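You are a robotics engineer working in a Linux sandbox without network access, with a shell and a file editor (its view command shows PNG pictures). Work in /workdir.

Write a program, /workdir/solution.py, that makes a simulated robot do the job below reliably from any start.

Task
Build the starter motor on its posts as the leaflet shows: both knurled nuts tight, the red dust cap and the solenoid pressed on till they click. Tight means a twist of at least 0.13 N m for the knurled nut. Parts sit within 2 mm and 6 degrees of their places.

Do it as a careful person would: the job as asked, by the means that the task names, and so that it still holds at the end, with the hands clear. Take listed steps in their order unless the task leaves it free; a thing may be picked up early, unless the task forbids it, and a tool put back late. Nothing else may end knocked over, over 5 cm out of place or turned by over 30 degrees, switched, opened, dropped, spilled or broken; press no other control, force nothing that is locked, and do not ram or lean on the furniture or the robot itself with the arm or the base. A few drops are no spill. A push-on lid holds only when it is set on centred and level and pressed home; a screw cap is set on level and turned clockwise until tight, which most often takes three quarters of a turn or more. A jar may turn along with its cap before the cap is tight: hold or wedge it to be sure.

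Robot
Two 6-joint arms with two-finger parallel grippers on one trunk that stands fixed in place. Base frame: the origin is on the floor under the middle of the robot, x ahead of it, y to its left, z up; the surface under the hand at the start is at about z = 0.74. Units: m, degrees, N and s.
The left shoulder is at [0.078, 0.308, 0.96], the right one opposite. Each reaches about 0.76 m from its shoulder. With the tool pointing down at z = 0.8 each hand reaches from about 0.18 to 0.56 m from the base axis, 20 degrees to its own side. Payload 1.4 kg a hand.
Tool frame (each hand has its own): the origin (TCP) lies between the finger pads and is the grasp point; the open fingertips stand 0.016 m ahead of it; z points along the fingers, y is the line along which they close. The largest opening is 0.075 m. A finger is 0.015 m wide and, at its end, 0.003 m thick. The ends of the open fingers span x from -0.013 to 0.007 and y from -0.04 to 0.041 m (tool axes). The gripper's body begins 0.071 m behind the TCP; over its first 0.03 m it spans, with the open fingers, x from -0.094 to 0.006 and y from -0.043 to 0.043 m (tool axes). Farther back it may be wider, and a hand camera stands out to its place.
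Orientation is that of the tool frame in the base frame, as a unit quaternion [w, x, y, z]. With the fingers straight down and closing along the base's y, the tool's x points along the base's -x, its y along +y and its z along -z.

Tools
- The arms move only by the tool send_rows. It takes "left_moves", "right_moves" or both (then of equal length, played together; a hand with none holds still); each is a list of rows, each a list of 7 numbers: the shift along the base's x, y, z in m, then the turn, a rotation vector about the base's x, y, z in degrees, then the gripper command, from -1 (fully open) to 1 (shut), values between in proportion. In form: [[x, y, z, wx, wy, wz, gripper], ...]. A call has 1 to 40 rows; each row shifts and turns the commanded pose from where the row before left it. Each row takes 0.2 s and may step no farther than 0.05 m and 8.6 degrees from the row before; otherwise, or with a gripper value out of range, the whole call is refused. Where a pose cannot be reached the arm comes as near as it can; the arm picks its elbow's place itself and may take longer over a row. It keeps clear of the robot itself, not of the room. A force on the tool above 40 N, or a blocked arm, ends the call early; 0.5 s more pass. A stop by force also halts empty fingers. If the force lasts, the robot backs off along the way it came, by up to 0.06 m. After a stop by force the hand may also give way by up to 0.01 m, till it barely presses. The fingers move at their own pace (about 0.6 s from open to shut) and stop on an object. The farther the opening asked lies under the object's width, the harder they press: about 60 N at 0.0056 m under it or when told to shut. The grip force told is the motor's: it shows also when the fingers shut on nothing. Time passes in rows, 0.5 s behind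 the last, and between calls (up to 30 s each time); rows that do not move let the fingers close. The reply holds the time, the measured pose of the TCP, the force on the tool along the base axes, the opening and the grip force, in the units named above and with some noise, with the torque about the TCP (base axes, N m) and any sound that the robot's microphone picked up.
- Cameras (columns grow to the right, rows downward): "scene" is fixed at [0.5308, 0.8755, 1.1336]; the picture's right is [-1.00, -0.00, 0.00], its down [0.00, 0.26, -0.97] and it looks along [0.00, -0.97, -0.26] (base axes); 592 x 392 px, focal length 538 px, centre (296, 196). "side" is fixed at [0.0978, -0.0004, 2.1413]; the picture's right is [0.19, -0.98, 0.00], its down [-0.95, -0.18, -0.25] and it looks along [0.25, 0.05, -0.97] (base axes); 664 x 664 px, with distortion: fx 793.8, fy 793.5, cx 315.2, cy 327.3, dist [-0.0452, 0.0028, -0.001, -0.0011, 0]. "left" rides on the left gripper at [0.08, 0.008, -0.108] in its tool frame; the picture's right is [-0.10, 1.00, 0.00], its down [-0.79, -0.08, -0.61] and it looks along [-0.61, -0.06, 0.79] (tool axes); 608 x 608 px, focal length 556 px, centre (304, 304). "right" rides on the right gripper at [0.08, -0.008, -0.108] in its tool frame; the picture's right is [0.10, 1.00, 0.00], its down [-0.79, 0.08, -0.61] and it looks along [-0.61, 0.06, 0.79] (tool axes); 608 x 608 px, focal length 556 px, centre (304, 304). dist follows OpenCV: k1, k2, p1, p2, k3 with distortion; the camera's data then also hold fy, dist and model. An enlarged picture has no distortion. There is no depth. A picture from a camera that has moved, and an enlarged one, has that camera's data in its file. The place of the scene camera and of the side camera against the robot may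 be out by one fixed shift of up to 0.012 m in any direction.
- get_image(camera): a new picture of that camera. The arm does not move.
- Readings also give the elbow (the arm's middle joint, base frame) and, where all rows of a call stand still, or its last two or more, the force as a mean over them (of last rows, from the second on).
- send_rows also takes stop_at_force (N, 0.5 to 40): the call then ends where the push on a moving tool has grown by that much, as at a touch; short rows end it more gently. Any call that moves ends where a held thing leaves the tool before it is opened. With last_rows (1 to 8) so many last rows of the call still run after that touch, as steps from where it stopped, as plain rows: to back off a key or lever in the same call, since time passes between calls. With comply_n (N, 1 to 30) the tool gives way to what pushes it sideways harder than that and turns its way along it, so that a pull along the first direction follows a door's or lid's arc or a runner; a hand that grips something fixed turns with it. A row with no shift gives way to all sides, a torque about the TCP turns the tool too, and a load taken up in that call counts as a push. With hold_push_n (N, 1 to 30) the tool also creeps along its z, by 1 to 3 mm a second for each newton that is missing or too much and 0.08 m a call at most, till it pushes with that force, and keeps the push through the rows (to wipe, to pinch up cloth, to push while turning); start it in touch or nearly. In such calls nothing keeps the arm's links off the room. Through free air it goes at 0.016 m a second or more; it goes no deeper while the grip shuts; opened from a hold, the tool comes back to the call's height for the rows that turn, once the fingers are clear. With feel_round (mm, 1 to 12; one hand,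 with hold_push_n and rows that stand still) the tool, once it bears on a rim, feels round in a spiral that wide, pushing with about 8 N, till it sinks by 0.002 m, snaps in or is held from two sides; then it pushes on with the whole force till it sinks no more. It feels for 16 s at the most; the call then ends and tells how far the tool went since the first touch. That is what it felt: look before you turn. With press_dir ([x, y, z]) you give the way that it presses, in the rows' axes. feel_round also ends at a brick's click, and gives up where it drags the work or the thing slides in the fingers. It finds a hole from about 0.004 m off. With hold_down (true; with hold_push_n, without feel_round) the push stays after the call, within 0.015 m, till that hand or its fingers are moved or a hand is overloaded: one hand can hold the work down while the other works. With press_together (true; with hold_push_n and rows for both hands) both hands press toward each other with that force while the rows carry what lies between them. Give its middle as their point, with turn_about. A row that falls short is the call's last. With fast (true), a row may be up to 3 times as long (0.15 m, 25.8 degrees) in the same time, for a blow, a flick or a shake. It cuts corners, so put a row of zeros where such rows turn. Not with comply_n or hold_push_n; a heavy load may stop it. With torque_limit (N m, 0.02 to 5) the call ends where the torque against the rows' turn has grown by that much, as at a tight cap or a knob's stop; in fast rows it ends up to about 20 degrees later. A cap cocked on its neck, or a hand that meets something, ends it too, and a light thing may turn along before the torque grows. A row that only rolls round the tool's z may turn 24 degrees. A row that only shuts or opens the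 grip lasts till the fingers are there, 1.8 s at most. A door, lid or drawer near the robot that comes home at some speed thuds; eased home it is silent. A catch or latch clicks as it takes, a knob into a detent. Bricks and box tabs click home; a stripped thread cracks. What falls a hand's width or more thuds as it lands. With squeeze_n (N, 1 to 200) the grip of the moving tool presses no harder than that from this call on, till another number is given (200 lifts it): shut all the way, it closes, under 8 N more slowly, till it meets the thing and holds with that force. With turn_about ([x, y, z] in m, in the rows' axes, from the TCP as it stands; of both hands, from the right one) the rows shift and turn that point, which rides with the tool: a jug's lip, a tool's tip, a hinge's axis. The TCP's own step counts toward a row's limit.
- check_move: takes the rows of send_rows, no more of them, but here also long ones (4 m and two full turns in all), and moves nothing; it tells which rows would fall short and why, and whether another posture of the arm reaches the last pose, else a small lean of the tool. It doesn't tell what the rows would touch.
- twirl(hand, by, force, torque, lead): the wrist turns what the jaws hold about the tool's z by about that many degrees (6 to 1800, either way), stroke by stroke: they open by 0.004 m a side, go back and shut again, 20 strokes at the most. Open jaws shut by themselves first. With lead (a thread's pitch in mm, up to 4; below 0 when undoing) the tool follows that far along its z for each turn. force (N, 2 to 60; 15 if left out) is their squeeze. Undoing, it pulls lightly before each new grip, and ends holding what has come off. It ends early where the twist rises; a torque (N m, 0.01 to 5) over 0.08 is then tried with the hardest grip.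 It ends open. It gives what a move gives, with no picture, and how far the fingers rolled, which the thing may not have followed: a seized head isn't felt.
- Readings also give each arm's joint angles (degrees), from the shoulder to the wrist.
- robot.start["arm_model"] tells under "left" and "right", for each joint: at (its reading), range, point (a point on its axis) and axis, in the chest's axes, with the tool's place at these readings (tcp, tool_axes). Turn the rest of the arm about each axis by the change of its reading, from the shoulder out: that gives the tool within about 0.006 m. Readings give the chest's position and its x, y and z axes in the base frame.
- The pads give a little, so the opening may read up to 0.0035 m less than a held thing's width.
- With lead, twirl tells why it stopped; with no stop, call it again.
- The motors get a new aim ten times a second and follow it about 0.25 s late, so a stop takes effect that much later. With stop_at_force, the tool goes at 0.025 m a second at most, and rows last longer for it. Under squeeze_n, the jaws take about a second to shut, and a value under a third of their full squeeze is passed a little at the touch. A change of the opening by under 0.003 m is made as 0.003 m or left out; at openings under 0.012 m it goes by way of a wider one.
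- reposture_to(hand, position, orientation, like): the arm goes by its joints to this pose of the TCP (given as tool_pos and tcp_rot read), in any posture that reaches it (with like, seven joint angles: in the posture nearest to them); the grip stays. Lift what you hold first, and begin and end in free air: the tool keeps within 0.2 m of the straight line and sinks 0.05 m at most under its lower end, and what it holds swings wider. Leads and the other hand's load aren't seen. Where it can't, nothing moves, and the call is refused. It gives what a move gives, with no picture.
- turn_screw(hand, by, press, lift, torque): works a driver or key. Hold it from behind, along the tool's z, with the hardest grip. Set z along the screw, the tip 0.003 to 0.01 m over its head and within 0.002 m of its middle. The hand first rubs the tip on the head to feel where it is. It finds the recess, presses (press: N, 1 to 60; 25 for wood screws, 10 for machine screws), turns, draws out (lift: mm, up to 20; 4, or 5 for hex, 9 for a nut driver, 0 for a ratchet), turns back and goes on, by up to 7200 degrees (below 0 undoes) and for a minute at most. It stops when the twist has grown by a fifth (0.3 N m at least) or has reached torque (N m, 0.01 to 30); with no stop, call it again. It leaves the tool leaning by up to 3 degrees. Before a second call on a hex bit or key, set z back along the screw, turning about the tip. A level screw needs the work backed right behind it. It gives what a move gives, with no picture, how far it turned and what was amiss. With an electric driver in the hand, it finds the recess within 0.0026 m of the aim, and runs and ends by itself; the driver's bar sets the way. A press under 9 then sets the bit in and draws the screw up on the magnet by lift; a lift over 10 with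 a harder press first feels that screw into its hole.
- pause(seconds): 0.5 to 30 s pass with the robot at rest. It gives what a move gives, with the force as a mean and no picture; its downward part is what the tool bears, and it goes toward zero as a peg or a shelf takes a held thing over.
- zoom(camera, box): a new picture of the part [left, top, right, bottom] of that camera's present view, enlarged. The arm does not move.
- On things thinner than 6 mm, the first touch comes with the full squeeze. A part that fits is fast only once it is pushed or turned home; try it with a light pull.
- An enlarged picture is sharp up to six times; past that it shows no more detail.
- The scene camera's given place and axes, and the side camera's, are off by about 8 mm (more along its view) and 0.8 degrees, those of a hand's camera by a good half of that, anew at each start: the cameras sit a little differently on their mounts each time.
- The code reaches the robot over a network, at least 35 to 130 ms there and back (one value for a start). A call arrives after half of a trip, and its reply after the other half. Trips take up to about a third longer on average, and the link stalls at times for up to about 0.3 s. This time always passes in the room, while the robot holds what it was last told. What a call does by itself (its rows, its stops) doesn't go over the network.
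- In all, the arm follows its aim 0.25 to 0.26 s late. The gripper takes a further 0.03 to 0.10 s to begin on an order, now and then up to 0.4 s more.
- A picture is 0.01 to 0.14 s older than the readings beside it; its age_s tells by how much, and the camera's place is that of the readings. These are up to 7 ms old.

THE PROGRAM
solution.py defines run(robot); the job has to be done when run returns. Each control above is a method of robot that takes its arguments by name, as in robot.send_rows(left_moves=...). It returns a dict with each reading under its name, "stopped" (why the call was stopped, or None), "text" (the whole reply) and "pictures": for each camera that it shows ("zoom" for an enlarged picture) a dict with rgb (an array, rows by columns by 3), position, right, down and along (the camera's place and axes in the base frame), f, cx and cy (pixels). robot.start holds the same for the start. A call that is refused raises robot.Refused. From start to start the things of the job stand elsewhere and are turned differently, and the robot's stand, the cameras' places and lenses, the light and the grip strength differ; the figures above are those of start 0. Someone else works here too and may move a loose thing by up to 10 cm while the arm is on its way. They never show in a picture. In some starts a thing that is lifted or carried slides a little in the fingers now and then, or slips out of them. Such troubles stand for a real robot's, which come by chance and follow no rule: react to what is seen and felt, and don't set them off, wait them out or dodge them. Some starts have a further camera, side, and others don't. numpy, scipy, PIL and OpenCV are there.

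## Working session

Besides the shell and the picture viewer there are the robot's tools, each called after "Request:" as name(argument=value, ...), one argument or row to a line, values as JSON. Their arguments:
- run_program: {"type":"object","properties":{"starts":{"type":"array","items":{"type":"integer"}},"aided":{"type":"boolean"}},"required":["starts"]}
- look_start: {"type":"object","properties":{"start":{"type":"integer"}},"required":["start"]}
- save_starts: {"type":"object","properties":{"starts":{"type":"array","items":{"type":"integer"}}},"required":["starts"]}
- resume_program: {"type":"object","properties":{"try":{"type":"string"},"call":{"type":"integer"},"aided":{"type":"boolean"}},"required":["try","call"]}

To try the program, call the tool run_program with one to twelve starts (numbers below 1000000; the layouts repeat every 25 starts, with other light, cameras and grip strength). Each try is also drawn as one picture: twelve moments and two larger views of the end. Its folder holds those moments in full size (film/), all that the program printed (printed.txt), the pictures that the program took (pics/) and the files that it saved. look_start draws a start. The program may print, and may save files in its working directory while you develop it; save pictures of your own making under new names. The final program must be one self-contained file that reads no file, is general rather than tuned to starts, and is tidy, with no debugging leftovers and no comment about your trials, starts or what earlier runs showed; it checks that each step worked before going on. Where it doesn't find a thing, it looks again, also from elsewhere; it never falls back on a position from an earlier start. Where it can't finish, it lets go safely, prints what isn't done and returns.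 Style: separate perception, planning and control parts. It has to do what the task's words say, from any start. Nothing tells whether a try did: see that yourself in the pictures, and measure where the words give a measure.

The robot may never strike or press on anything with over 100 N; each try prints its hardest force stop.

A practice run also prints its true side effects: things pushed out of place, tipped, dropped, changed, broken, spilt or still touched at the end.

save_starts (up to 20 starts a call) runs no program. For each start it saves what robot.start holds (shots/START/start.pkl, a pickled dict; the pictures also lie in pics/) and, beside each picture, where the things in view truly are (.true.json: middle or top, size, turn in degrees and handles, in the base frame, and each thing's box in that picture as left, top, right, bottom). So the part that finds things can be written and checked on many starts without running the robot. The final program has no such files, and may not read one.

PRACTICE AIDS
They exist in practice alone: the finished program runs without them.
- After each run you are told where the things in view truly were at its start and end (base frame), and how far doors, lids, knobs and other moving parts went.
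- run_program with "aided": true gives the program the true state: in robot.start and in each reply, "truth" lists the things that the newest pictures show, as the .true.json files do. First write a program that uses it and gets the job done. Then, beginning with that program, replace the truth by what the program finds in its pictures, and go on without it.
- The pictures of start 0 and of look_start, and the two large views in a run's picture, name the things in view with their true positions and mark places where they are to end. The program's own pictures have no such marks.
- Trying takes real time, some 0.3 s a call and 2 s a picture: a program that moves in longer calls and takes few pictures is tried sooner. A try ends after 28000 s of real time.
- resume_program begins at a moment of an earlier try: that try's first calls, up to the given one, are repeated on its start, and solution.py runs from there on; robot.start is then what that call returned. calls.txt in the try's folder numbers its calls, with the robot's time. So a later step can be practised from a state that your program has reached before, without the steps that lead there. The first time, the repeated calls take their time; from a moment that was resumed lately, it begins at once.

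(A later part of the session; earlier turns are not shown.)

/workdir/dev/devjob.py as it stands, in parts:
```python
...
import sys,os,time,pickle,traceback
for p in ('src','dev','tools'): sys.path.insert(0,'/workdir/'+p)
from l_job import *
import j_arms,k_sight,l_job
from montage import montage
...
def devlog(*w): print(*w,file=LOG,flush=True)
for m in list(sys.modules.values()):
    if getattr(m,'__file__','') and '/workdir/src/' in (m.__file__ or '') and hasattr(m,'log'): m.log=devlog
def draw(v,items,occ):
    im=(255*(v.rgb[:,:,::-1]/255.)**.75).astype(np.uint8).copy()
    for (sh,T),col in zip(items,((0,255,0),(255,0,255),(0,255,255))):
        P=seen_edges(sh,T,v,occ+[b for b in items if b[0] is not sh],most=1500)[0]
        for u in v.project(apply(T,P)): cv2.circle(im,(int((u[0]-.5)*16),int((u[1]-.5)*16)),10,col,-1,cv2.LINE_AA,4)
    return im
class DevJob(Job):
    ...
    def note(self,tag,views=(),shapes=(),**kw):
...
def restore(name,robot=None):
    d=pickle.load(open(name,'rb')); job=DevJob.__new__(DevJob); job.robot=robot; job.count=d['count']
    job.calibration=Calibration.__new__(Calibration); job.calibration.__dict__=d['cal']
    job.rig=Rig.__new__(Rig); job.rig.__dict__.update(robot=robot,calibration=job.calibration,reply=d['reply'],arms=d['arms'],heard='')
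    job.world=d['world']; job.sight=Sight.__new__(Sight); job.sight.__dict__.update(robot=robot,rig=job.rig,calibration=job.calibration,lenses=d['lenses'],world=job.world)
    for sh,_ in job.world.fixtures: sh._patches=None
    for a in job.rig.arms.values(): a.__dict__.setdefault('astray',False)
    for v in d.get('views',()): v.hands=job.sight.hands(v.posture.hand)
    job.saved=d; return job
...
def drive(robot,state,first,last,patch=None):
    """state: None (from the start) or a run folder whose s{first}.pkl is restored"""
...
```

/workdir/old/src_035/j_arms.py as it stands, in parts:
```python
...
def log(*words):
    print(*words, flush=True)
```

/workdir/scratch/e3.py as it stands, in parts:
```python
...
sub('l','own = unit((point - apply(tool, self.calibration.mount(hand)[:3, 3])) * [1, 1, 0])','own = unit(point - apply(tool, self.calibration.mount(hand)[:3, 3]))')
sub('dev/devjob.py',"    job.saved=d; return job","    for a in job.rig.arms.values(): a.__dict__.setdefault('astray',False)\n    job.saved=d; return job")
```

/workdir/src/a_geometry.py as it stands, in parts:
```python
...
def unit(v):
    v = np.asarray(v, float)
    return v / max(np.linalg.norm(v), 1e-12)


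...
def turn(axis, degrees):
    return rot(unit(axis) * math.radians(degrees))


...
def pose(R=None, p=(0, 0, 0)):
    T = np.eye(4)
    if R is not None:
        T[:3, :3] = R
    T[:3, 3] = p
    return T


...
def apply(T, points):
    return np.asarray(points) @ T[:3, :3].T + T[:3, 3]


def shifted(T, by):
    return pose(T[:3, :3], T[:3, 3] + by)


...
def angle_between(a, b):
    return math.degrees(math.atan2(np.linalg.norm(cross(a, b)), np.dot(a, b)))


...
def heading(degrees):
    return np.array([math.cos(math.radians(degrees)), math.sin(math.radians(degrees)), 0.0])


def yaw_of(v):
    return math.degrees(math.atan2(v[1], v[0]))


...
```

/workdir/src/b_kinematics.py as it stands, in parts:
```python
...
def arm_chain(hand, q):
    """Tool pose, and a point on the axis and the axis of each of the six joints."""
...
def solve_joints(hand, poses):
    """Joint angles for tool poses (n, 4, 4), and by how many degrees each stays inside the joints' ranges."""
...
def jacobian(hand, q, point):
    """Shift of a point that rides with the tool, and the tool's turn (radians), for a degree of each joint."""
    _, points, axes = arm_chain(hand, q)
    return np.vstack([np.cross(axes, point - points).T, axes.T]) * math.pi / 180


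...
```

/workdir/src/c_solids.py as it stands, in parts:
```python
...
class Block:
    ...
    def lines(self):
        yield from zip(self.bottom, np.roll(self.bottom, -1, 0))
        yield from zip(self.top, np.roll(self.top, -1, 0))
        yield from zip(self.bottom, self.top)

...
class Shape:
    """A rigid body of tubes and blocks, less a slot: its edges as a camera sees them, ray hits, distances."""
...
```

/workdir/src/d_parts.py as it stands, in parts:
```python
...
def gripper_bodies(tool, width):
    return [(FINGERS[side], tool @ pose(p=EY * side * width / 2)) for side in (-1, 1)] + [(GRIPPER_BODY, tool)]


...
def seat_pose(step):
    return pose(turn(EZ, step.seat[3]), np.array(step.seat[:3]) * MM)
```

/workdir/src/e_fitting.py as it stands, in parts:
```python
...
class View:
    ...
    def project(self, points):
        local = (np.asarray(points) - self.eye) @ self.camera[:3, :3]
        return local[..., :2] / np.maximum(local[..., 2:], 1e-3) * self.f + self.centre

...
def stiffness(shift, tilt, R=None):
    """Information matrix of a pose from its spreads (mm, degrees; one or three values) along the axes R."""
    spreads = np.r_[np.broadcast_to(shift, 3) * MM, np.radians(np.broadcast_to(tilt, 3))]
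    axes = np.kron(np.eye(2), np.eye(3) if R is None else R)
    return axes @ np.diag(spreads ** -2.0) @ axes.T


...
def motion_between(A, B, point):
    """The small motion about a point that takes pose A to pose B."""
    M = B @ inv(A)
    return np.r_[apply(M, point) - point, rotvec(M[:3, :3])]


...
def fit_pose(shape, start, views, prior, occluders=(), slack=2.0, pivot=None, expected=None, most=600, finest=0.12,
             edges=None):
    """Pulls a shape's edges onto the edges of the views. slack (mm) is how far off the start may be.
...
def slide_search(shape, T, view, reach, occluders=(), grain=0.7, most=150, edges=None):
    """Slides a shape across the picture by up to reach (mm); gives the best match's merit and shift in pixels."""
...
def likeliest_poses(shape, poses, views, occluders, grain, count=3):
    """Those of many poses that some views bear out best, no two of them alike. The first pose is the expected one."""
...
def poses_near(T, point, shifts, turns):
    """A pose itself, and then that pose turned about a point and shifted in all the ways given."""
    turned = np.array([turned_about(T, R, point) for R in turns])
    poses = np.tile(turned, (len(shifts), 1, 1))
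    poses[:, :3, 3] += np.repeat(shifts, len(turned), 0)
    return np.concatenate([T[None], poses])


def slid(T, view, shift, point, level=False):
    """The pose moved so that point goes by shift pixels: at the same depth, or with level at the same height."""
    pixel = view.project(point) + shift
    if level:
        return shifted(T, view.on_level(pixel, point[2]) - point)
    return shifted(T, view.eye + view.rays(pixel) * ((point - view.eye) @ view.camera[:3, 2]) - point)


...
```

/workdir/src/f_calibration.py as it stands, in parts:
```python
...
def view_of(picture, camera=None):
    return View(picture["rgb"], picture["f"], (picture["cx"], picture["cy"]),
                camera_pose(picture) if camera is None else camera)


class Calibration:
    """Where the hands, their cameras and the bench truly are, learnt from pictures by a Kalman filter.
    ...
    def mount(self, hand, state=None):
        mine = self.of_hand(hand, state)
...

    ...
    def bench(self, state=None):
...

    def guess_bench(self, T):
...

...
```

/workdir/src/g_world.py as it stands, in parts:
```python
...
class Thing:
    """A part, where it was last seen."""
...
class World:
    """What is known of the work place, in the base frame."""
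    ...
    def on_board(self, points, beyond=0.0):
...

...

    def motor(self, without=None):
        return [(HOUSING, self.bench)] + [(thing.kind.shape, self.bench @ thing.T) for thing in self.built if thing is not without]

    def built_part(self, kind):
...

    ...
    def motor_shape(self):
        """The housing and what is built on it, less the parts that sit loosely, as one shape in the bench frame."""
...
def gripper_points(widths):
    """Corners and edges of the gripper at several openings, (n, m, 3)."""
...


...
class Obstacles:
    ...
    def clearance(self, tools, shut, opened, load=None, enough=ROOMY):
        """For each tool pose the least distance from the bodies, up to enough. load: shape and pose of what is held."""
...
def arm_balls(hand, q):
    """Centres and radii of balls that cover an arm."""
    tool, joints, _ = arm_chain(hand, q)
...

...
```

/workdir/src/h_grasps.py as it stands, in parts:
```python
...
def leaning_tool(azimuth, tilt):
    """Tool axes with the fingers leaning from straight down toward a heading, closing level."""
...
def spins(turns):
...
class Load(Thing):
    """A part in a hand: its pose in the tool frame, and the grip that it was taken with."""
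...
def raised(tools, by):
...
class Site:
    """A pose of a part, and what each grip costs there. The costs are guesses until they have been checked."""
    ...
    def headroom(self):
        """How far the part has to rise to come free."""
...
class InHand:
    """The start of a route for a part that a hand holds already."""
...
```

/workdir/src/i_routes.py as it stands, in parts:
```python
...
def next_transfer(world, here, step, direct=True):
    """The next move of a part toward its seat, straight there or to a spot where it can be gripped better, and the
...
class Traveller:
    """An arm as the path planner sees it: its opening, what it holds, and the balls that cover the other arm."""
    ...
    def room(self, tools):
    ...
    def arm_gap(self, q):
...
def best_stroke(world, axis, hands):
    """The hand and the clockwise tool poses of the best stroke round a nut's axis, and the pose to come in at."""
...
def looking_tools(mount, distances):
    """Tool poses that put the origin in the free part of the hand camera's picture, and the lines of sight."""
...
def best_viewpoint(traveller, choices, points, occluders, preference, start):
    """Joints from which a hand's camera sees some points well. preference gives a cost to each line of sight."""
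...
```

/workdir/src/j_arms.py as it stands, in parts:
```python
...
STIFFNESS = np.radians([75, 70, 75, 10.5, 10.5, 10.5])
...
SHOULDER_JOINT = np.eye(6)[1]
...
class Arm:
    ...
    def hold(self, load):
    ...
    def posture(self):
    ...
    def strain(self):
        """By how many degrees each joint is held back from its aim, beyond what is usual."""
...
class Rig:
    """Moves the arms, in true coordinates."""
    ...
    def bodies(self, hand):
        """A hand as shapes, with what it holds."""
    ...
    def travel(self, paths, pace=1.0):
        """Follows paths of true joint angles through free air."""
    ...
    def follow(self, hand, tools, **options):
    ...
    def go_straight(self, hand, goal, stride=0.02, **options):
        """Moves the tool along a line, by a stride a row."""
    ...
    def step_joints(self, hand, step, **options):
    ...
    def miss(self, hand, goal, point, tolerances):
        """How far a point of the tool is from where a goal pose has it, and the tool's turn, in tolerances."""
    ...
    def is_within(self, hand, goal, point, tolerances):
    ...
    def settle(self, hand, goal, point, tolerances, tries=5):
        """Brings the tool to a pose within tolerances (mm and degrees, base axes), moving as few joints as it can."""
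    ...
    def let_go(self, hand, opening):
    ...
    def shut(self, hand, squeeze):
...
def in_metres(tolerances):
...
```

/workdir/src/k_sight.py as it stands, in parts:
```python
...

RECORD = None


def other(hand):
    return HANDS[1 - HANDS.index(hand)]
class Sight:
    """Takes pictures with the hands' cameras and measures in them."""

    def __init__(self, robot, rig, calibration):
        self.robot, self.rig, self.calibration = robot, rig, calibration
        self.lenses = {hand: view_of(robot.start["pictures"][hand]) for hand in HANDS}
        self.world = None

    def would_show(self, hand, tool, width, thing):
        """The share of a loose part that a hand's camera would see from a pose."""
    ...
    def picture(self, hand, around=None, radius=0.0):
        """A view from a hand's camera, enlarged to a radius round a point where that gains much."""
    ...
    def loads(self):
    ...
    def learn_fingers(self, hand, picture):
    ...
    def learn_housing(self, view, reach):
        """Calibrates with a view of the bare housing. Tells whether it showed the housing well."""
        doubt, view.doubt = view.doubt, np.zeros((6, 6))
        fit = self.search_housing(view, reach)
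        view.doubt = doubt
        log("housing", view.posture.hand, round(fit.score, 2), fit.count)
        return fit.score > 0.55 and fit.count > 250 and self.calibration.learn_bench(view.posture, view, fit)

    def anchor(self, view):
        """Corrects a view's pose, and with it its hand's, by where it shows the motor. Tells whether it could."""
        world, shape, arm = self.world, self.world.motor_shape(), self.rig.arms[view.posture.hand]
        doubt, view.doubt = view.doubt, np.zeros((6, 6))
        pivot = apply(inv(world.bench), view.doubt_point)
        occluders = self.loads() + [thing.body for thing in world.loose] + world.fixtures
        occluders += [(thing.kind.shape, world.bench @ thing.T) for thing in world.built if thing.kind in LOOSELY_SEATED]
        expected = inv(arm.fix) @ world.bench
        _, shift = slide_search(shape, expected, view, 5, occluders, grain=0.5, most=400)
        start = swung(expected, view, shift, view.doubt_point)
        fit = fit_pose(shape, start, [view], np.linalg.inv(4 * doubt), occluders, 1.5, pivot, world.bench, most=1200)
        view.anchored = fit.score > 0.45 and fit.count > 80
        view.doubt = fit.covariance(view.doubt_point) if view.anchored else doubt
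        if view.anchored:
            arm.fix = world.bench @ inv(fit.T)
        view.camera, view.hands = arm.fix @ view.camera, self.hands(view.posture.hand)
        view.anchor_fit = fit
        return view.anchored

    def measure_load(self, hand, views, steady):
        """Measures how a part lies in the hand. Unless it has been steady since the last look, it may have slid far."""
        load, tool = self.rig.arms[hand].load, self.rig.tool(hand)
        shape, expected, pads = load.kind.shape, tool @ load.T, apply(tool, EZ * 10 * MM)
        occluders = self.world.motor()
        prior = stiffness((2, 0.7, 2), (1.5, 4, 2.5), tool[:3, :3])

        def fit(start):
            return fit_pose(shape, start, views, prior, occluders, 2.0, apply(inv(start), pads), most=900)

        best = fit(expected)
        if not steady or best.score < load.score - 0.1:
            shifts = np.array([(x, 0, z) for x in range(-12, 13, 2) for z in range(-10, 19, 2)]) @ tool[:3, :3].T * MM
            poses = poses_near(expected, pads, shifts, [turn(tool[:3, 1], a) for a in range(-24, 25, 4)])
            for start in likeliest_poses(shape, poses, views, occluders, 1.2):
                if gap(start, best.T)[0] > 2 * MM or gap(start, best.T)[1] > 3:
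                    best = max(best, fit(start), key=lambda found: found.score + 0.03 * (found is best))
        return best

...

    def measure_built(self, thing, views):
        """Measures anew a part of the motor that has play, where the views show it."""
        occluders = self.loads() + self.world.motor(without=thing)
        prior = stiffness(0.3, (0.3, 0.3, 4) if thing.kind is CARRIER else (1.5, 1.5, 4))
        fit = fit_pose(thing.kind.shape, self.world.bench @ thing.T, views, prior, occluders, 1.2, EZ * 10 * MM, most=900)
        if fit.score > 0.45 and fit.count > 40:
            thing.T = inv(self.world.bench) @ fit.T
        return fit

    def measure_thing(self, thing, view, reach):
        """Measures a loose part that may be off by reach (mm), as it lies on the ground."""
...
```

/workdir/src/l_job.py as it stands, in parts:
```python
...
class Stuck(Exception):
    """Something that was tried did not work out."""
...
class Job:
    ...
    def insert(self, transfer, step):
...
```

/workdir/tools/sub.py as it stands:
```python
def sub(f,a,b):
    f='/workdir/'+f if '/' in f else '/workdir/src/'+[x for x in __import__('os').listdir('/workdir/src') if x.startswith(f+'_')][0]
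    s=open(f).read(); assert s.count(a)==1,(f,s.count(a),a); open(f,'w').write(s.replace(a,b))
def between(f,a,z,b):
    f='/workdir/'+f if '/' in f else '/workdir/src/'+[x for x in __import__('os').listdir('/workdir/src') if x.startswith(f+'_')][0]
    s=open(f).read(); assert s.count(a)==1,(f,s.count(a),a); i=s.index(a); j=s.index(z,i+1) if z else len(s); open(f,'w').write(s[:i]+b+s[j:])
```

```bash
cd /workdir && python - <<'E'
import sys; sys.path.insert(0,'tools')
from sub import *
sub('k','RECORD = None\n\n\n','\n')
sub('k','''        log("housing", view.posture.hand, round(fit.score, 2), fit.count)
''','''        note("housing", hand=view.posture.hand, fit=fit)
''')
sub('k','''        view.anchor_fit = fit
        return view.anchored
''','''        view.anchor_score = fit.score
        return view.anchored

    def follow_motor(self, view):
        """Looks for the motor farther afield, in case the board has slid. Tells whether it was found."""
        world, shape, starts = self.world, self.world.motor_shape(), []
        for yaw in range(-12, 13, 3):
            T = world.bench @ pose(turn(EZ, yaw))
            merit, shift = slide_search(shape, T, view, 45, self.loads(), grain=1.0, most=300)
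            starts.append((merit, slid(T, view, shift, view.doubt_point, level=True)))
        starts.sort(key=lambda start: -start[0])
        fit = max((fit_pose(shape, T, [view], stiffness((10, 10, 0.1), (0.05, 0.05, 4)), self.loads(), 4) for _, T in starts[:3]),
                  key=lambda fit: fit.score)
        note("motor", [view], [(shape, fit.seen_at)], fit=fit, moved=motion_between(world.bench, fit.T, world.bench[:3, 3]))
        found = fit.score > max(0.5, view.anchor_score + 0.15) and fit.count > 150
        if found:
            world.slide_board(pose(turn(EZ, yaw_of(fit.T[:3, 0])), [*fit.T[:2, 3], world.board_top]))
        return found

    def motor_views(self, hands, point):
        """Views of a point of the motor, placed by the motor itself."""
        views = [self.picture(hand, point, 0.07) for hand in hands]
        if not any([self.anchor(view) for view in views]) and any(self.follow_motor(view) for view in views[::-1]):
            for view in views:
                self.anchor(view)
        return views
''')
between('k','''        best = fit(expected)
        if not steady''','    def measure_built(','''        def merit(found):
            distance, angle = gap(found.T, expected)
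            return found.score - 0.004 * angle - 4 * distance

        best = fit(expected)
        if not steady or best.score < load.score - 0.1:
            shifts = np.array([(x, 0, z) for x in range(-12, 13, 2) for z in range(-10, 19, 2)]) @ tool[:3, :3].T * MM
            poses = poses_near(expected, pads, shifts, [turn(tool[:3, 1], a) for a in range(-24, 25, 4)])
            for start in likeliest_poses(shape, poses, views, occluders, 1.2):
                if gap(start, best.T)[0] > 2 * MM or gap(start, best.T)[1] > 3:
                    best = max(best, fit(start), key=lambda found: merit(found) + 0.03 * (found is best))
        return best

    def measure_seated(self, kind, seat, views):
        """Measures a part that should be on its seat but may have stuck above it, have tipped or have turned."""
        occluders = self.loads() + self.world.motor()
        middle = apply(seat, kind.shape.middle)

        def fit(start):
            return fit_pose(kind.shape, start, views, stiffness((1, 1, 2), (2.5, 2.5, 8)), occluders, 1.5)

        def merit(found):
            return found.score * min(found.count / 60, 1) - 8 * gap(found.T, seat)[0] - 0.003 * angle_between(found.T[:3, 2], EZ)

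        starts = [shifted(seat, EZ * up * MM) for up in (0, 3, 6, 10)]
        starts += [seat @ pose(turn(EZ, a)) for a in range(-45, 61, 15) if a and kind in (CARRIER, BRUSH_PLATE)]
        best = max(map(fit, starts), key=merit)
        if best.score < 0.62 or gap(best.T, seat)[0] > 1.5 * MM:
            shifts = np.array(list(itertools.product(range(-6, 7, 2), range(-6, 7, 2), range(0, 15, 2)))) * MM
            turns = [np.eye(3)] + [turn(heading(a), tilt) for tilt in (7, 14) for a in range(0, 360, 45)]
            poses = poses_near(shifted(seat, EZ * 4 * MM), middle + EZ * 4 * MM, shifts - EZ * 4 * MM, turns)
            best = max(best, *map(fit, likeliest_poses(kind.shape, poses, views, occluders, 1.2)), key=merit)
        return best

''')
sub('g','''    def motor(self, without=None):''','''    def slide_board(self, bench):
        """Moves the board, with all that stands on it, so that the bench comes to a new pose."""
        change = bench @ inv(self.bench)
        for thing in self.loose:
            if self.on_board(thing.middle):
                thing.T = change @ thing.T
        self.fixtures = [(shape, change @ T if self.on_board(T[:3, 3]) else T) for shape, T in self.fixtures]
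        self.bench, self.board = bench, apply(change, [*self.board, self.board_top])[:2]

    def motor(self, without=None):''')
E
git -C /workdir status >/dev/null 2>&1; rm src/l_job.py
cat > src/m_mover.py <<'E'
from k_sight import *

PARKED = {hand: pose(leaning_tool(10 * SIDE[hand], 10), (0.3, 0.42 * SIDE[hand], 1.04)) for hand in HANDS}


class Mover:
    """Takes the arms through free air."""

    def __init__(self, rig, calibration, world):
        self.rig, self.calibration, self.world = rig, calibration, world

    def traveller(self, hand, opening=None, sweep=()):
        """sweep lists poses that the other hand is going to take."""
        arm, rival = self.rig.arms[hand], other(hand)
        balls = [arm_balls(rival, q) for q in [self.rig.joints(rival), *(solve_joints(rival, sweep)[0] if len(sweep) else ())]]
        return Traveller(self.world, hand, arm.width if opening is None else opening, arm.load and arm.load.body,
                         tuple(map(np.concatenate, zip(*balls))))

    def set_opening(self, hand, opening):
        """Opens or shuts an empty hand, after lifting it to where there is room for that."""
        rig = self.rig
        if abs(rig.arms[hand].width - opening) > 2 * MM:
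            traveller, here = self.traveller(hand), rig.joints(hand)
            widths = sorted((rig.arms[hand].width, opening))
            for joints in [here] + [traveller.lifted(here, up) for up in (0.03, 0.06, 0.1, 0.15)]:
                if traveller.obstacles.clearance(arm_chain(hand, joints)[0][None], *widths)[0] > 7 * MM:
                    break
            if joints is not here:
                self.go(hand, joints)
            rig.set_opening(hand, opening)

    def park(self, hand):
        if gap(self.rig.tool(hand), PARKED[hand])[0] > 0.03:
            self.go(hand, solve_joints(hand, PARKED[hand])[0][0], make_room=False)

    def go(self, hand, joints, opening=None, make_room=True):
        """Takes an arm to some joint angles, parking the other if that is in the way."""
        if opening is not None:
            self.set_opening(hand, opening)
        traveller = self.traveller(hand)
        crowded = make_room and traveller.arm_gap(joints) < ARM_MARGIN + 30 * MM
        path = None if crowded else traveller.path(self.rig.joints(hand), joints)
        if path is None and make_room:
            self.park(other(hand))
            path = self.traveller(hand).path(self.rig.joints(hand), joints)
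        if path is None:
            raise Stuck("there is no clear way")
        self.rig.travel({hand: path[0]}, path[1] * (0.6 if self.rig.arms[hand].load else 1))

    def go_to(self, hand, tool, opening=None):
        joints, margin = solve_joints(hand, tool)
        if margin[0] < -3:
            raise Stuck("a pose is out of reach")
        self.go(hand, np.clip(joints[0], JOINT_LOW + 3, JOINT_HIGH - 3), opening)

    def make_room(self, hand, sweep):
        """Parks the other arm if it is near any of some poses that a hand is going to take."""
        traveller = self.traveller(hand)
        if min(map(traveller.arm_gap, solve_joints(hand, sweep)[0])) < ARM_MARGIN + 10 * MM:
            self.park(other(hand))

    def look_from(self, hand, points, distances, preference, occluders=(), sweep=()):
        """Takes a hand's camera to where it sees some points. Tells whether there is such a place."""
        choices = looking_tools(self.calibration.mount(hand), distances)
        joints = best_viewpoint(self.traveller(hand, FULL_OPENING, sweep), choices, points, occluders, preference,
                                self.rig.joints(hand))
        if joints is None:
            return False
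        self.go(hand, joints, FULL_OPENING, make_room=False)
        return True

    def watch(self, hand, points, tool, sweep):
        """Brings the other hand's camera to where it sees some points from the side while a hand works at them."""
        own = unit(points.mean(0) - apply(tool, self.calibration.mount(hand)[:3, 3]))

        def preference(lines):
            length = np.linalg.norm(lines, axis=1)
            return 1.5 * (lines @ own / length) ** 2 + 1.5 * np.abs(lines[:, 2] / length + 0.55) + 4 * length

        occluders = gripper_bodies(tool, self.rig.arms[hand].width) + [(CAMERA_BODY, tool)] + self.world.motor()
        try:
            if self.look_from(other(hand), points, (0.22, 0.26, 0.31, 0.37), preference, occluders, sweep):
                return [hand, other(hand)]
        except Stuck:
            self.back_out(other(hand))
        self.make_room(hand, sweep)
        return [hand]

    def back_out(self, hand):
        """Takes a hand back into free air after something has gone wrong."""
        rig, arm = self.rig, self.rig.arms[hand]
        arm.push, points, arm.exit = 0.0, arm.exit, []
        if not points and self.traveller(hand).room(rig.tool(hand)[None])[0] < 6 * MM:
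            points = [rig.tool(hand)[:3, 3] + EZ * 0.04]
        for point in points:
            try:
                rig.go_straight(hand, pose(rig.tool(hand)[:3, :3], point), 0.008, rest=1)
            except Dropped:
                raise
            except Stuck:
                continue
E
cat > src/n_handling.py <<'E'
from m_mover import *


class Missing(Stuck):
    """A part is not where it was last seen."""

    def __init__(self, thing):
        super().__init__(f"the {thing.kind.name} is not where it was")
        self.thing = thing


class Skill:
    """Something that one hand does in the course of a transfer."""

    def __init__(self, job, hand):
        self.rig, self.sight, self.mover, self.world = job.rig, job.sight, job.mover, job.world
        self.hand, self.arm = hand, job.rig.arms[hand]

    @property
    def tool(self):
        return self.rig.tool(self.hand)

    def release(self, opening, way):
        self.arm.exit = [self.tool[:3, 3] + way]
        self.rig.let_go(self.hand, opening)
        self.rig.go_straight(self.hand, raised(self.tool, way), 0.012)
        self.arm.exit = []


class Picking(Skill):
    """Takes up a loose part."""

    def __init__(self, job, transfer):
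        super().__init__(job, transfer.hand)
        self.site, self.take, self.thing = transfer.source, transfer.take, transfer.source.thing
        self.grip = self.site.grips.tools[self.take.index]

    @property
    def goal(self):
        return self.thing.T @ self.grip

    def locate(self):
        """Measures the part from where the hand's camera is."""
        thing = self.thing
        view = self.sight.picture(self.hand, thing.middle, thing.kind.shape.radius + 15 * MM)
        fit = self.sight.measure_thing(thing, view, 10)
        note("locate", [view], [(thing.kind.shape, fit.seen_at)], fit=fit, moved=motion_between(thing.T, fit.T, thing.middle))
        if fit.score < 0.4:
            raise Missing(thing)
        thing.T, self.arm.fix = fit.T, fit.T @ inv(fit.seen_at[0])

    def inspect(self):
        thing, skin = self.thing, self.thing.kind.shape.skin

        def preference(lines):
            length = np.linalg.norm(lines, axis=1)
            return 4 * length + np.abs(lines[:, 2] / length + 0.75)

        if not self.mover.look_from(self.hand, apply(thing.T, skin[::len(skin) // 20 + 1]), (0.18, 0.23, 0.3), preference,
                                    self.world.bodies(without=thing)):
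            raise Stuck(f"the {thing.kind.name} can't be seen")
        self.locate()

    def approach(self):
        """Brings the open hand to the start of its way in, measuring the part from as near as it can."""
        hand, take = self.hand, self.take
        nearer = [raised(self.goal, unit(take.way) * d) for d in np.arange(min(np.linalg.norm(take.way), 0.05), 0.012, -0.005)]
        shares = [self.sight.would_show(hand, tool, take.opening, self.thing) for tool in nearer]
        self.mover.make_room(hand, [self.goal, raised(self.goal, take.way)])
        if max(shares) < 0.5:
            self.inspect()
        self.mover.go_to(hand, raised(self.goal, take.way), take.opening)
        self.arm.exit = [self.tool[:3, 3]]
        if max(shares) >= 0.5:
            lookout = next(tool for tool, share in zip(nearer, shares) if share > max(shares) - 0.1)
            if gap(lookout, self.tool)[0] > 8 * MM:
                self.rig.go_straight(hand, lookout, 0.02, rest=1, free=True)
            self.locate()
        distance, angle = gap(self.goal, self.site.tools[take.index])
        if distance > 9 * MM or angle > 12:
            raise Stuck(f"the {self.thing.kind.name} lies otherwise than was planned for")

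    def feel_ground(self):
        """Sets the open fingertips lightly on the ground round the part, to learn how high the hand truly is."""
        rig, hand, arm = self.rig, self.hand, self.arm
        spot = self.thing.middle - EZ * self.thing.kind.height / 2

        def over_ground(tool):
            return apply(tool, gripper_points(np.array([arm.width]))[0])[:, 2].min() - spot[2]

        sink = jacobian(hand, rig.joints(hand), spot)[2, 1]
        rig.go_straight(hand, raised(self.goal, -EZ * (over_ground(self.goal) + 3 * MM)), 0.006, rest=1)
        for _ in range(4):
            before = over_ground(self.tool)
            rig.step_joints(hand, SHOULDER_JOINT * 3 * MM / -sink, rest=1)
            error = over_ground(self.tool)
            note("touch", before=before / MM, error=error / MM, strain=arm.strain)
            if before - error < 0.7 * MM and arm.strain[1] > 0.25:
                break
        line = spot - apply(self.tool, self.rig.calibration.mount(hand)[:3, 3])
        arm.fix = shifted(arm.fix, line / -line[2] * np.clip(error + 0.2 * MM, -3.5 * MM, 3.5 * MM))
        rig.go_straight(hand, self.goal, 0.006, rest=2, free=True)

    def run(self):
        rig, hand, arm, thing, take, grips = self.rig, self.hand, self.arm, self.thing, self.take, self.site.grips
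        self.approach()
        rig.go_straight(hand, raised(self.goal, unit(take.way) * 4 * MM), 0.015, rest=2, free=True)
        if grips.shallow[take.index]:
            self.feel_ground()
        tolerances = (1.0, 1.0, 0.4, 3, 3, 4) if grips.shallow[take.index] else (1.3, 1.3, 1.0, 2, 2, 3)
        rig.settle(hand, self.goal, EZ * 13 * MM, tolerances, 7)
        note("at grip", miss=motion_between(self.tool, self.goal, self.goal[:3, 3]))
        rig.shut(hand, thing.kind.squeeze)
        note("shut", width=arm.width, miss=motion_between(self.tool, self.goal, self.goal[:3, 3]))
        width = grips.width[take.index]
        if abs(arm.width - width + 1.2 * MM) > 3.5 * MM or arm.width < 0.4 * width:
            self.release(take.opening, take.way)
            raise Stuck(f"the grip has missed the {thing.kind.name}")
        held = inv(self.tool) @ thing.T
        arm.hold(Load(thing.kind, shifted(held, EY * (inv(self.grip) - held)[1, 3]), grips, take.index))
        self.world.loose.remove(thing)
        lifted = raised(self.tool, EZ * self.site.headroom())
        arm.exit = [lifted[:3, 3], lifted[:3, 3] + take.carry]
        rig.go_straight(hand, lifted, 0.008)
        rig.go_straight(hand, raised(lifted, take.carry), 0.015)
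        arm.exit = []


class Placing(Skill):
    """Puts down what a hand holds."""

    def __init__(self, job, transfer):
        super().__init__(job, transfer.hand)
        self.site, self.give, self.load = transfer.target, transfer.give, self.arm.load
        self.planned = self.site.tools[self.give.index]
        if self.load.kind.flips and (self.planned @ self.load.T)[:3, 2] @ self.site.T[:3, 2] < 0:
            self.load.T = self.load.T @ pose(turn(EX, 180), EZ * self.load.kind.height)

    def tool_for(self, T):
        """The tool pose that has the part at a pose, turned about its axis as near as it can be to the plan."""
        tools = T @ spins(np.arange(0, 360, self.load.kind.period or 2)) @ inv(self.load.T)
        return tools[np.einsum("nij,ij->n", tools[:, :3, :3], self.planned[:3, :3]).argmax()]


class SettingDown(Placing):
    """Sets a part down on the board, to be gripped anew."""

    def run(self):
        rig, hand, arm, give = self.rig, self.hand, self.arm, self.give
        goal = self.tool_for(self.site.T)
        above = raised(goal, EZ * self.site.headroom())
        self.mover.make_room(hand, [goal, raised(above, give.carry)])
        self.mover.go_to(hand, raised(above, give.carry))
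        arm.exit = [above[:3, 3], self.tool[:3, 3]]
        rig.go_straight(hand, above, 0.012, rest=2, free=True)
        rig.settle(hand, above, self.load.middle, (4, 4, 3, 1.5, 1.5, 5), 2)
        rig.go_straight(hand, raised(goal, -EZ * 2 * MM), 0.004, rest=1)
        sink = jacobian(hand, rig.joints(hand), apply(goal, self.load.middle))[2, 1]
        for _ in range(5):
            before = self.tool[2, 3]
            rig.step_joints(hand, SHOULDER_JOINT * 3 * MM / -sink, rest=1)
            note("set", over=(self.tool[2, 3] - goal[2, 3]) / MM, strain=arm.strain)
            if before - self.tool[2, 3] < MM and arm.strain[1] > 0.25:
                break
        T = self.tool @ self.load.T
        self.world.loose.append(Thing(self.load.kind, shifted(T, EZ * (self.site.T[2, 3] - T[2, 3]))))
        self.release(give.opening, give.way)
E
cat > src/o_insertion.py <<'E'
from n_handling import *


class Insertion(Placing):
    """Takes a held part down onto its seat, watched by both hands' cameras. Heights are in mm above the board."""

    def __init__(self, job, transfer):
        super().__init__(job, transfer)
        self.step = self.site.step
        self.gate = self.step.gates[0]
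        self.last = self.step.seat[2] + self.give.lift / MM
        self.watchers, self.steady = [self.hand], False

    @property
    def seat(self):
        """The seat, right under the middle of the tight spot that is next."""
        drift = self.world.drift(self.step, self.gate.height + self.gate.lead)
        return shifted(self.world.bench @ seat_pose(self.step), drift * self.gate.on_base)

    def tool_at(self, height):
        return raised(self.tool_for(self.seat), EZ * (height - self.step.seat[2]) * MM)

    def offset(self, lead=0):
        """Where a point on the part's axis is: its miss across, and the height of the foot."""
        point = apply(inv(self.seat) @ self.tool @ self.load.T, EZ * lead * MM) / MM
        return point + EZ * (self.step.seat[2] - lead)

    @property
    def height(self):
        return self.offset()[2]

    def point(self, height):
        return self.seat[:3, 3] + EZ * (height - self.step.seat[2]) * MM

    def look(self, height):
        """Measures the part against the motor."""
        views, load = self.sight.motor_views(self.watchers, self.point(height)), self.load
        fit = self.sight.measure_load(self.hand, views, self.steady)
        if self.step.base:
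            self.sight.measure_built(self.world.built_part(self.step.base), views)
        note("load", views, [(load.kind.shape, fit.seen_at), (self.world.motor_shape(), [self.world.bench] * 2)], fit=fit,
             anchors=np.array([v.anchor_score for v in views]), moved=motion_between(self.tool @ load.T, fit.T, fit.T[:3, 3]))
        if not any(view.anchored for view in views):
            raise Stuck("the motor can't be made out")
        if fit.score > 0.35:
            load.T, load.score, self.steady = inv(self.tool) @ fit.T, fit.score, True

    def check_way(self):
        """Makes sure that the hand still has room on the way down, with the part lying in it as it does."""
        tools = np.array([self.tool_at(height) for height in np.linspace(self.gate.height + 3, self.last, 5)])
        width = self.load.width
        if self.site.others.clearance(tools, width, width, enough=MM).min() < -1.2 * MM or solve_joints(self.hand, tools)[1].min() < 1.5:
            raise Stuck(f"the {self.load.kind.name} has shifted in the hand")

    def align(self, above, aside):
        """Brings the part to a height over the next tight spot, so placed that the shoulder alone will swing it in."""
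        height, lead, play, _ = self.gate
        rig, hand, dropped = self.rig, self.hand, self.last > height + 1
        if self.height > above + 10:
            rig.go_straight(hand, self.tool_at(above + 5), 0.008, rest=2, free=True)
        across = max((0.45 if dropped else 0.55) * play, 0.35)
        tolerances = across, across, min(above - height - 1, 1.6), 2.0, 2.0, 1.5 if self.step.kind.period else 10
        for attempt in range(4 if dropped else 3):
            self.look(height + lead)
            self.check_way()
            sink = jacobian(hand, rig.joints(hand), self.point(height + lead))[:3, 1]
            goal = raised(self.tool_at(above), (sink / sink[2] * [1, 1, 0] * (above - height) * (not dropped) + aside) * MM)
            point = apply(self.load.T, EZ * lead * MM)
            note("miss", miss=rig.miss(hand, goal, point, tolerances) * in_metres(tolerances), foot=self.offset(lead))
            if rig.is_within(hand, goal, point, np.multiply(tolerances, 1.25 + 0.15 * attempt)):
                break
            rig.settle(hand, goal, point, tolerances, 7 if dropped else 5)

    def swing_down(self, depth, strain=0.7):
        """Lowers the part with the shoulder alone, until it is at a depth or bears on something."""
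        rig, arm = self.rig, self.arm
        for _ in range(5):
            sink = jacobian(self.hand, rig.joints(self.hand), self.point(self.height))[2, 1]
            if self.height < depth + 1 or (arm.way[1] > 0 and arm.strain[1] > strain):
                break
            rig.step_joints(self.hand, SHOULDER_JOINT * min(self.height - depth, 6) * MM / -sink, rest=1)
            note("swing", foot=self.offset(), strain=arm.strain)
        return self.height < depth + 1.4

    def wiggle(self, push, radius):
        """Bears down lightly and circles about the seat's axis."""
        self.arm.push, centre = push, self.tool_at(self.height)
        circle = [raised(centre, heading(a) * radius * MM * min(a / 270, 1, (900 - a) / 180)) for a in range(45, 901, 45)]
        self.rig.follow(self.hand, circle, rest=1)
        self.arm.push = 0.0
        note("wiggle", foot=self.offset(), strain=self.arm.strain)

    def enter(self, gate, depth):
        """Takes the part through a tight spot, feeling round for it where it does not go in at once."""
        self.gate = gate
        above = max(np.clip(self.height, gate.height + 2, gate.height + 3), self.last)
        for attempt, aside in enumerate((0 * EX, 0 * EX, EY, -EY, -EX, EX)):
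            self.align(above, aside * gate.play)
            if self.last > gate.height + 1 or self.goes_in(depth, attempt):
                return
            self.rig.go_straight(self.hand, self.tool_at(above + 1), 0.004, rest=1)
            self.steady = False
        raise Stuck(f"the {self.load.kind.name} does not go in")

    def goes_in(self, depth, attempt):
        if not self.swing_down(depth):
            self.wiggle(min(1.5 + attempt, 4), min(2 + 0.7 * attempt, 4))
        return self.height < depth + 1.4

    def lower(self):
        """Lets the part down where it is guided."""
        if self.last >= self.step.gates[-1].height - 2.5:
            return
        enough = self.last + (2.5 if self.give.lift else 1.0)
        if self.height > enough + 3:
            self.rig.go_straight(self.hand, self.tool_at(self.last), 0.005, rest=1)
            note("down", foot=self.offset(), strain=self.arm.strain)
        for push in (1.5, 3):
            if self.height > enough and not self.swing_down(enough - 1.5):
                self.wiggle(push, 1.5)
        if self.height > max(self.last, self.step.seat[2] + self.step.slide) + 3.5:
            raise Stuck(f"the {self.load.kind.name} does not go down")

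    def approach(self):
        hand, kind, first = self.hand, self.step.kind, self.gate.height
        hover, lowest = self.tool_at(first + 12), self.tool_at(self.last)
        sweep = np.array([raised(hover, self.give.carry), hover, lowest, raised(lowest, self.give.way)])
        self.mover.go_to(hand, sweep[0])
        self.mover.make_room(hand, sweep[:2])
        self.arm.exit = [tool[:3, 3] for tool in sweep[1::-1]]
        self.rig.go_straight(hand, hover, 0.012, rest=2, free=True)
        points = [heading(a) * kind.shape.girth + EZ * z for a in range(0, 360, 45) for z in (0.003, kind.height / 2)]
        self.watchers = self.mover.watch(hand, self.point(first + 3) + np.array(points), self.tool_at(first + 3), sweep)

    def run(self):
        """Returns views of the seat after the hand has left it."""
        step = self.step
        self.approach()
        for gate, floor in zip(step.gates, [gate.height + 2 for gate in step.gates[1:]] + [self.last]):
            if self.height > gate.height - 1 and self.last < gate.height + 4:
                self.enter(gate, max(gate.height - 3.5, floor, self.last))
        self.lower()
        self.release(self.give.opening, self.give.way)
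        return self.sight.motor_views(self.watchers, self.point(step.seat[2] + step.kind.height / MM))


class PlanetInsertion(Insertion):
    """A planet is taken down until it has caught its pin, or as far as the ring's rim lets the fingers go."""

    def __init__(self, job, transfer):
        super().__init__(job, transfer)
        self.rim, self.pin = (gate.height for gate in self.step.gates)
        self.last = self.pin - 2

    def check_way(self):
        if self.fingertips() < 0 or gap(self.tool_at(self.last), raised(self.planned, EZ * (self.last - self.step.seat[2]) * MM))[1] > 14:
            raise Stuck("the planet gear has shifted in the hand")

    def fingertips(self):
        return apply(inv(self.load.T), gripper_points(np.array([self.arm.width]))[0])[:, 2].min() / MM

    def goes_in(self, depth, attempt):
        if self.swing_down(depth, strain=0.45):
            return True
        note("tips", tips=self.fingertips())
        if self.gate.height > self.pin or self.rim - self.fingertips() < self.pin - 1.2:
            return False
        self.look(self.pin)
        return math.hypot(*self.offset()[:2]) < 0.55 + 0.1 * attempt


class PressFit(Insertion):
    """A part that is pressed on till it clicks."""

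    def goes_in(self, depth, attempt):
        if not self.swing_down(depth):
            self.wiggle(2 + attempt / 2, 2)
        return self.height < max(self.gate.height - 1.5, depth + 1.4)

    def lower(self):
        rig, hand, arm, seat = self.rig, self.hand, self.arm, self.step.seat[2]
        rig.heard = ""
        if self.height > seat + 10:
            rig.go_straight(hand, self.tool_at(seat + 6), 0.005, rest=1)
            note("down", foot=self.offset(), strain=arm.strain)
        self.swing_down(seat)
        if self.height > seat + 5:
            self.wiggle(3, 1.5)
        for push in range(3, 37, 3):
            before = self.offset()
            if "snap" in rig.heard:
                break
            if push == 18:
                rig.play({hand: [arm.aim]}, squeeze_n=max(self.load.kind.squeeze, 40))
            arm.push = push
            rig.play({hand: [arm.aim]}, pace=0.2, rest=1)
            note("press", push=push, foot=self.offset(), strain=arm.strain, F=rig.reply[hand + "_wrist_force"], heard=rig.heard)
            if np.linalg.norm(self.offset() - before) > 9 or math.hypot(*self.offset()[:2]) > 4 + 0.15 * push:
                break
        arm.push = 0.0
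        rig.play({hand: [arm.aim]}, pace=0.3, rest=1)
        if "snap" not in rig.heard:
            self.look(seat + 5)
            if self.height > seat + 0.7:
                raise Stuck(f"the {self.load.kind.name} has not clicked")


class NutInsertion(Insertion):
    """A nut is set on the end of its stud, where the thread begins."""

    THREAD = 164.5

    def goes_in(self, depth, attempt):
        if not self.swing_down(self.THREAD):
            self.wiggle(min(1.5 + attempt, 4), min(1.5 + 0.7 * attempt, 4))
        return self.height < self.THREAD + 2

    def lower(self):
        pass


INSERTIONS = {PLANET: PlanetInsertion, CAP: PressFit, SOLENOID: PressFit, NUT: NutInsertion}


class Tightening(Skill):
    """Turns a nut down its stud, in strokes about the stud's axis."""

    PITCH = 1.0

    def __init__(self, job, step, nut, hand, stroke, entry):
        super().__init__(job, hand)
        self.seat, self.nut, self.stroke, self.entry = job.world.seat(step), nut, stroke, entry
        self.watchers = [hand]

    def thread_left(self):
        """How far (mm) the nut is above its seat."""
        self.world.built.remove(self.nut)
        try:
            views = self.sight.motor_views(self.watchers, self.nut.middle)
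            fit = self.sight.measure_nut(self.nut, views)
        finally:
            self.world.built.append(self.nut)
        note("nut", views, [(NUT.shape, fit.seen_at)], fit=fit, moved=motion_between(self.seat, fit.T, self.seat[:3, 3]), anchors=[v.anchor_score for v in views])
        if fit.score > 0.45:
            self.nut.T = inv(self.world.bench) @ shifted(self.seat, EZ * (fit.T[2, 3] - self.seat[2, 3]))
        return ((self.world.bench @ self.nut.T)[2, 3] - self.seat[2, 3]) / MM

    def twist(self):
        """The torque about the nut's axis that the strain of the joints stands for."""
        rates = jacobian(self.hand, self.arm.q, self.tool[:3, 3]).T * 180 / math.pi / (0.2 * STIFFNESS[:, None])
        prior = np.diag(np.array([3, 3, 3, 0.05, 0.05, 1.0]) ** -2)
        return -np.linalg.solve(rates.T @ rates + prior, rates.T @ self.arm.strain / 0.2)[5]

    def swing(self, first, last, **options):
        step = 1 if last > first else -1
        rows = [*range(first, last, 4 * step)[1:], last]
        self.rig.follow(self.hand, self.stroke[rows], pace=3.0, fast=True, rest=1, **options)
E
cat > src/p_job.py <<'E'
from o_insertion import *


def blue_board(view):
    """The middle of the board as a fixed camera shows it."""
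    xs, ys = np.meshgrid(np.arange(0.1, 0.8, 0.004), np.arange(-0.45, 0.5, 0.004), indexing="ij")
    pixels = view.project(np.dstack([xs, ys, 0 * xs + 0.752])).astype(np.float32)
    top = cv2.remap(view.rgb, pixels[..., 0], pixels[..., 1], cv2.INTER_LINEAR).astype(float) + 10
    blue = ((top[..., 2] / top[..., 0] > 1.25) & (top[..., 1] > 55)).astype(np.float32)
    cover = cv2.GaussianBlur(cv2.blur(blue, (137, 75), borderType=cv2.BORDER_CONSTANT), (0, 0), 3)
    k = np.unravel_index(cover.argmax(), cover.shape)
    return np.array([xs[k], ys[k], 0.752])


def housing_from_afar(view, near):
    starts = []
    for yaw in range(0, 360, 10):
        T = pose(turn(EZ, yaw), near)
        merit, shift = slide_search(HOUSING, T, view, 70, grain=1.5, most=200)
        starts.append((merit, slid(T, view, shift, apply(T, HOUSING.middle))))
    starts.sort(key=lambda start: -start[0])
    return max((fit_pose(HOUSING, T, [view], stiffness(40, (1, 1, 8)), slack=5) for _, T in starts[:4]),
               key=lambda fit: fit.score)


class Job:
    def __init__(self, robot):
        self.robot = robot
        self.calibration = Calibration(robot.start)
        self.world = World(self.calibration.bench())
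        self.rig = Rig(robot, self.calibration)
        self.sight = Sight(robot, self.rig, self.calibration, self.world)
        self.mover = Mover(self.rig, self.calibration, self.world)

    def calibrate(self):
        scene = view_of(self.robot.start["pictures"]["scene"])
        board = blue_board(scene)
        self.calibration.guess_bench(housing_from_afar(scene, board).T)
        self.world.bench, self.world.board = self.calibration.bench(), board[:2]
        self.world.fixtures = [(Shape([box(-300, 450, -500, 500, 100, 130, "black")]), self.world.bench)]
        for hand in HANDS:
            self.sight.learn_fingers(hand, self.robot.start["pictures"][hand])
        reach = 80
        for hand in HANDS:
            self.mover.park(other(hand))
            for azimuth, elevation in ((-10, 55), (-60, 70), (-35, 40)):
                wanted = heading(azimuth * SIDE[hand]) * math.cos(math.radians(elevation)) - EZ * math.sin(math.radians(elevation))
                self.mover.look_from(hand, apply(self.world.bench, [[0, -0.015, 0.07]]), (0.3, 0.34),
                                     lambda lines: np.linalg.norm(lines - wanted * 0.3, axis=1) * 15)
                view = self.sight.picture(hand)
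                if self.sight.learn_housing(view, reach):
                    reach = 30
                self.sight.learn_fingers(hand, dict(rgb=view.rgb, f=view.f, cx=view.centre[0], cy=view.centre[1]))
                self.world.bench = self.calibration.bench()
        self.world.fixtures = []

    def holder(self):
        return next((hand for hand in HANDS if self.rig.arms[hand].load), None)

    def advance(self, step, direct):
        """Takes a part one move nearer to its seat. Returns views of the seat if that move has put it there."""
        hand = self.holder()
        if hand:
            sources = [InHand(hand, self.rig.arms[hand].load)]
        else:
            sources = [Site(self.world, thing, thing.T) for thing in self.world.loose if thing.kind is step.kind]
        transfer, cost = min((next_transfer(self.world, source, step, direct) for source in sources), key=lambda plan: plan[1])
        if transfer is None:
            raise Stuck(f"there is no way to grip the {step.kind.name}")
        note("==", kind=step.kind.name, hand=transfer.hand, cost=round(cost, 1), tilt=transfer.target.grips.tilt[transfer.give.index], lift=transfer.give.lift, direct=bool(transfer.target.step))
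        if not hand:
            Picking(self, transfer).run()
        if transfer.target.step is None:
            return SettingDown(self, transfer).run()
        return INSERTIONS.get(step.kind, Insertion)(self, transfer).run()

    def check_seat(self, step, views):
        seat = self.world.seat(step)
        if step.kind is NUT:
            seat = shifted(seat, EZ * (NutInsertion.THREAD - step.seat[2]) * MM)
        fit = self.sight.measure_seated(step.kind, seat, views)
        note("after", views, [(step.kind.shape, fit.seen_at), (self.world.motor_shape(), [self.world.bench] * 2)], fit=fit,
             moved=motion_between(seat, fit.T, seat[:3, 3]), anchors=[v.anchor_score for v in views])
        T = fit.T if step.kind in LOOSELY_SEATED and fit.score > 0.45 else seat
        self.world.built.append(Thing(step.kind, inv(self.world.bench) @ T))
        return True

    def build(self, step):
        failures = 0
        for _ in range(8):
            try:
                views = self.advance(step, direct=failures < 2 or not self.holder())
                if views and self.check_seat(step, views):
                    return
                failures = 0
            except Stuck as trouble:
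                note("TROUBLE", trouble=trouble)
                failures += bool(self.holder())
                if isinstance(trouble, (Dropped, Missing)):
                    raise
                for hand in HANDS:
                    self.mover.back_out(hand)
        raise Stuck(f"the {step.kind.name} could not be put in its place")
E
python - <<'E'
import sys; sys.path.insert(0,'tools')
from sub import *
sub('k','''    def __init__(self, robot, rig, calibration):
        self.robot, self.rig, self.calibration = robot, rig, calibration
''','''    def __init__(self, robot, rig, calibration, world):
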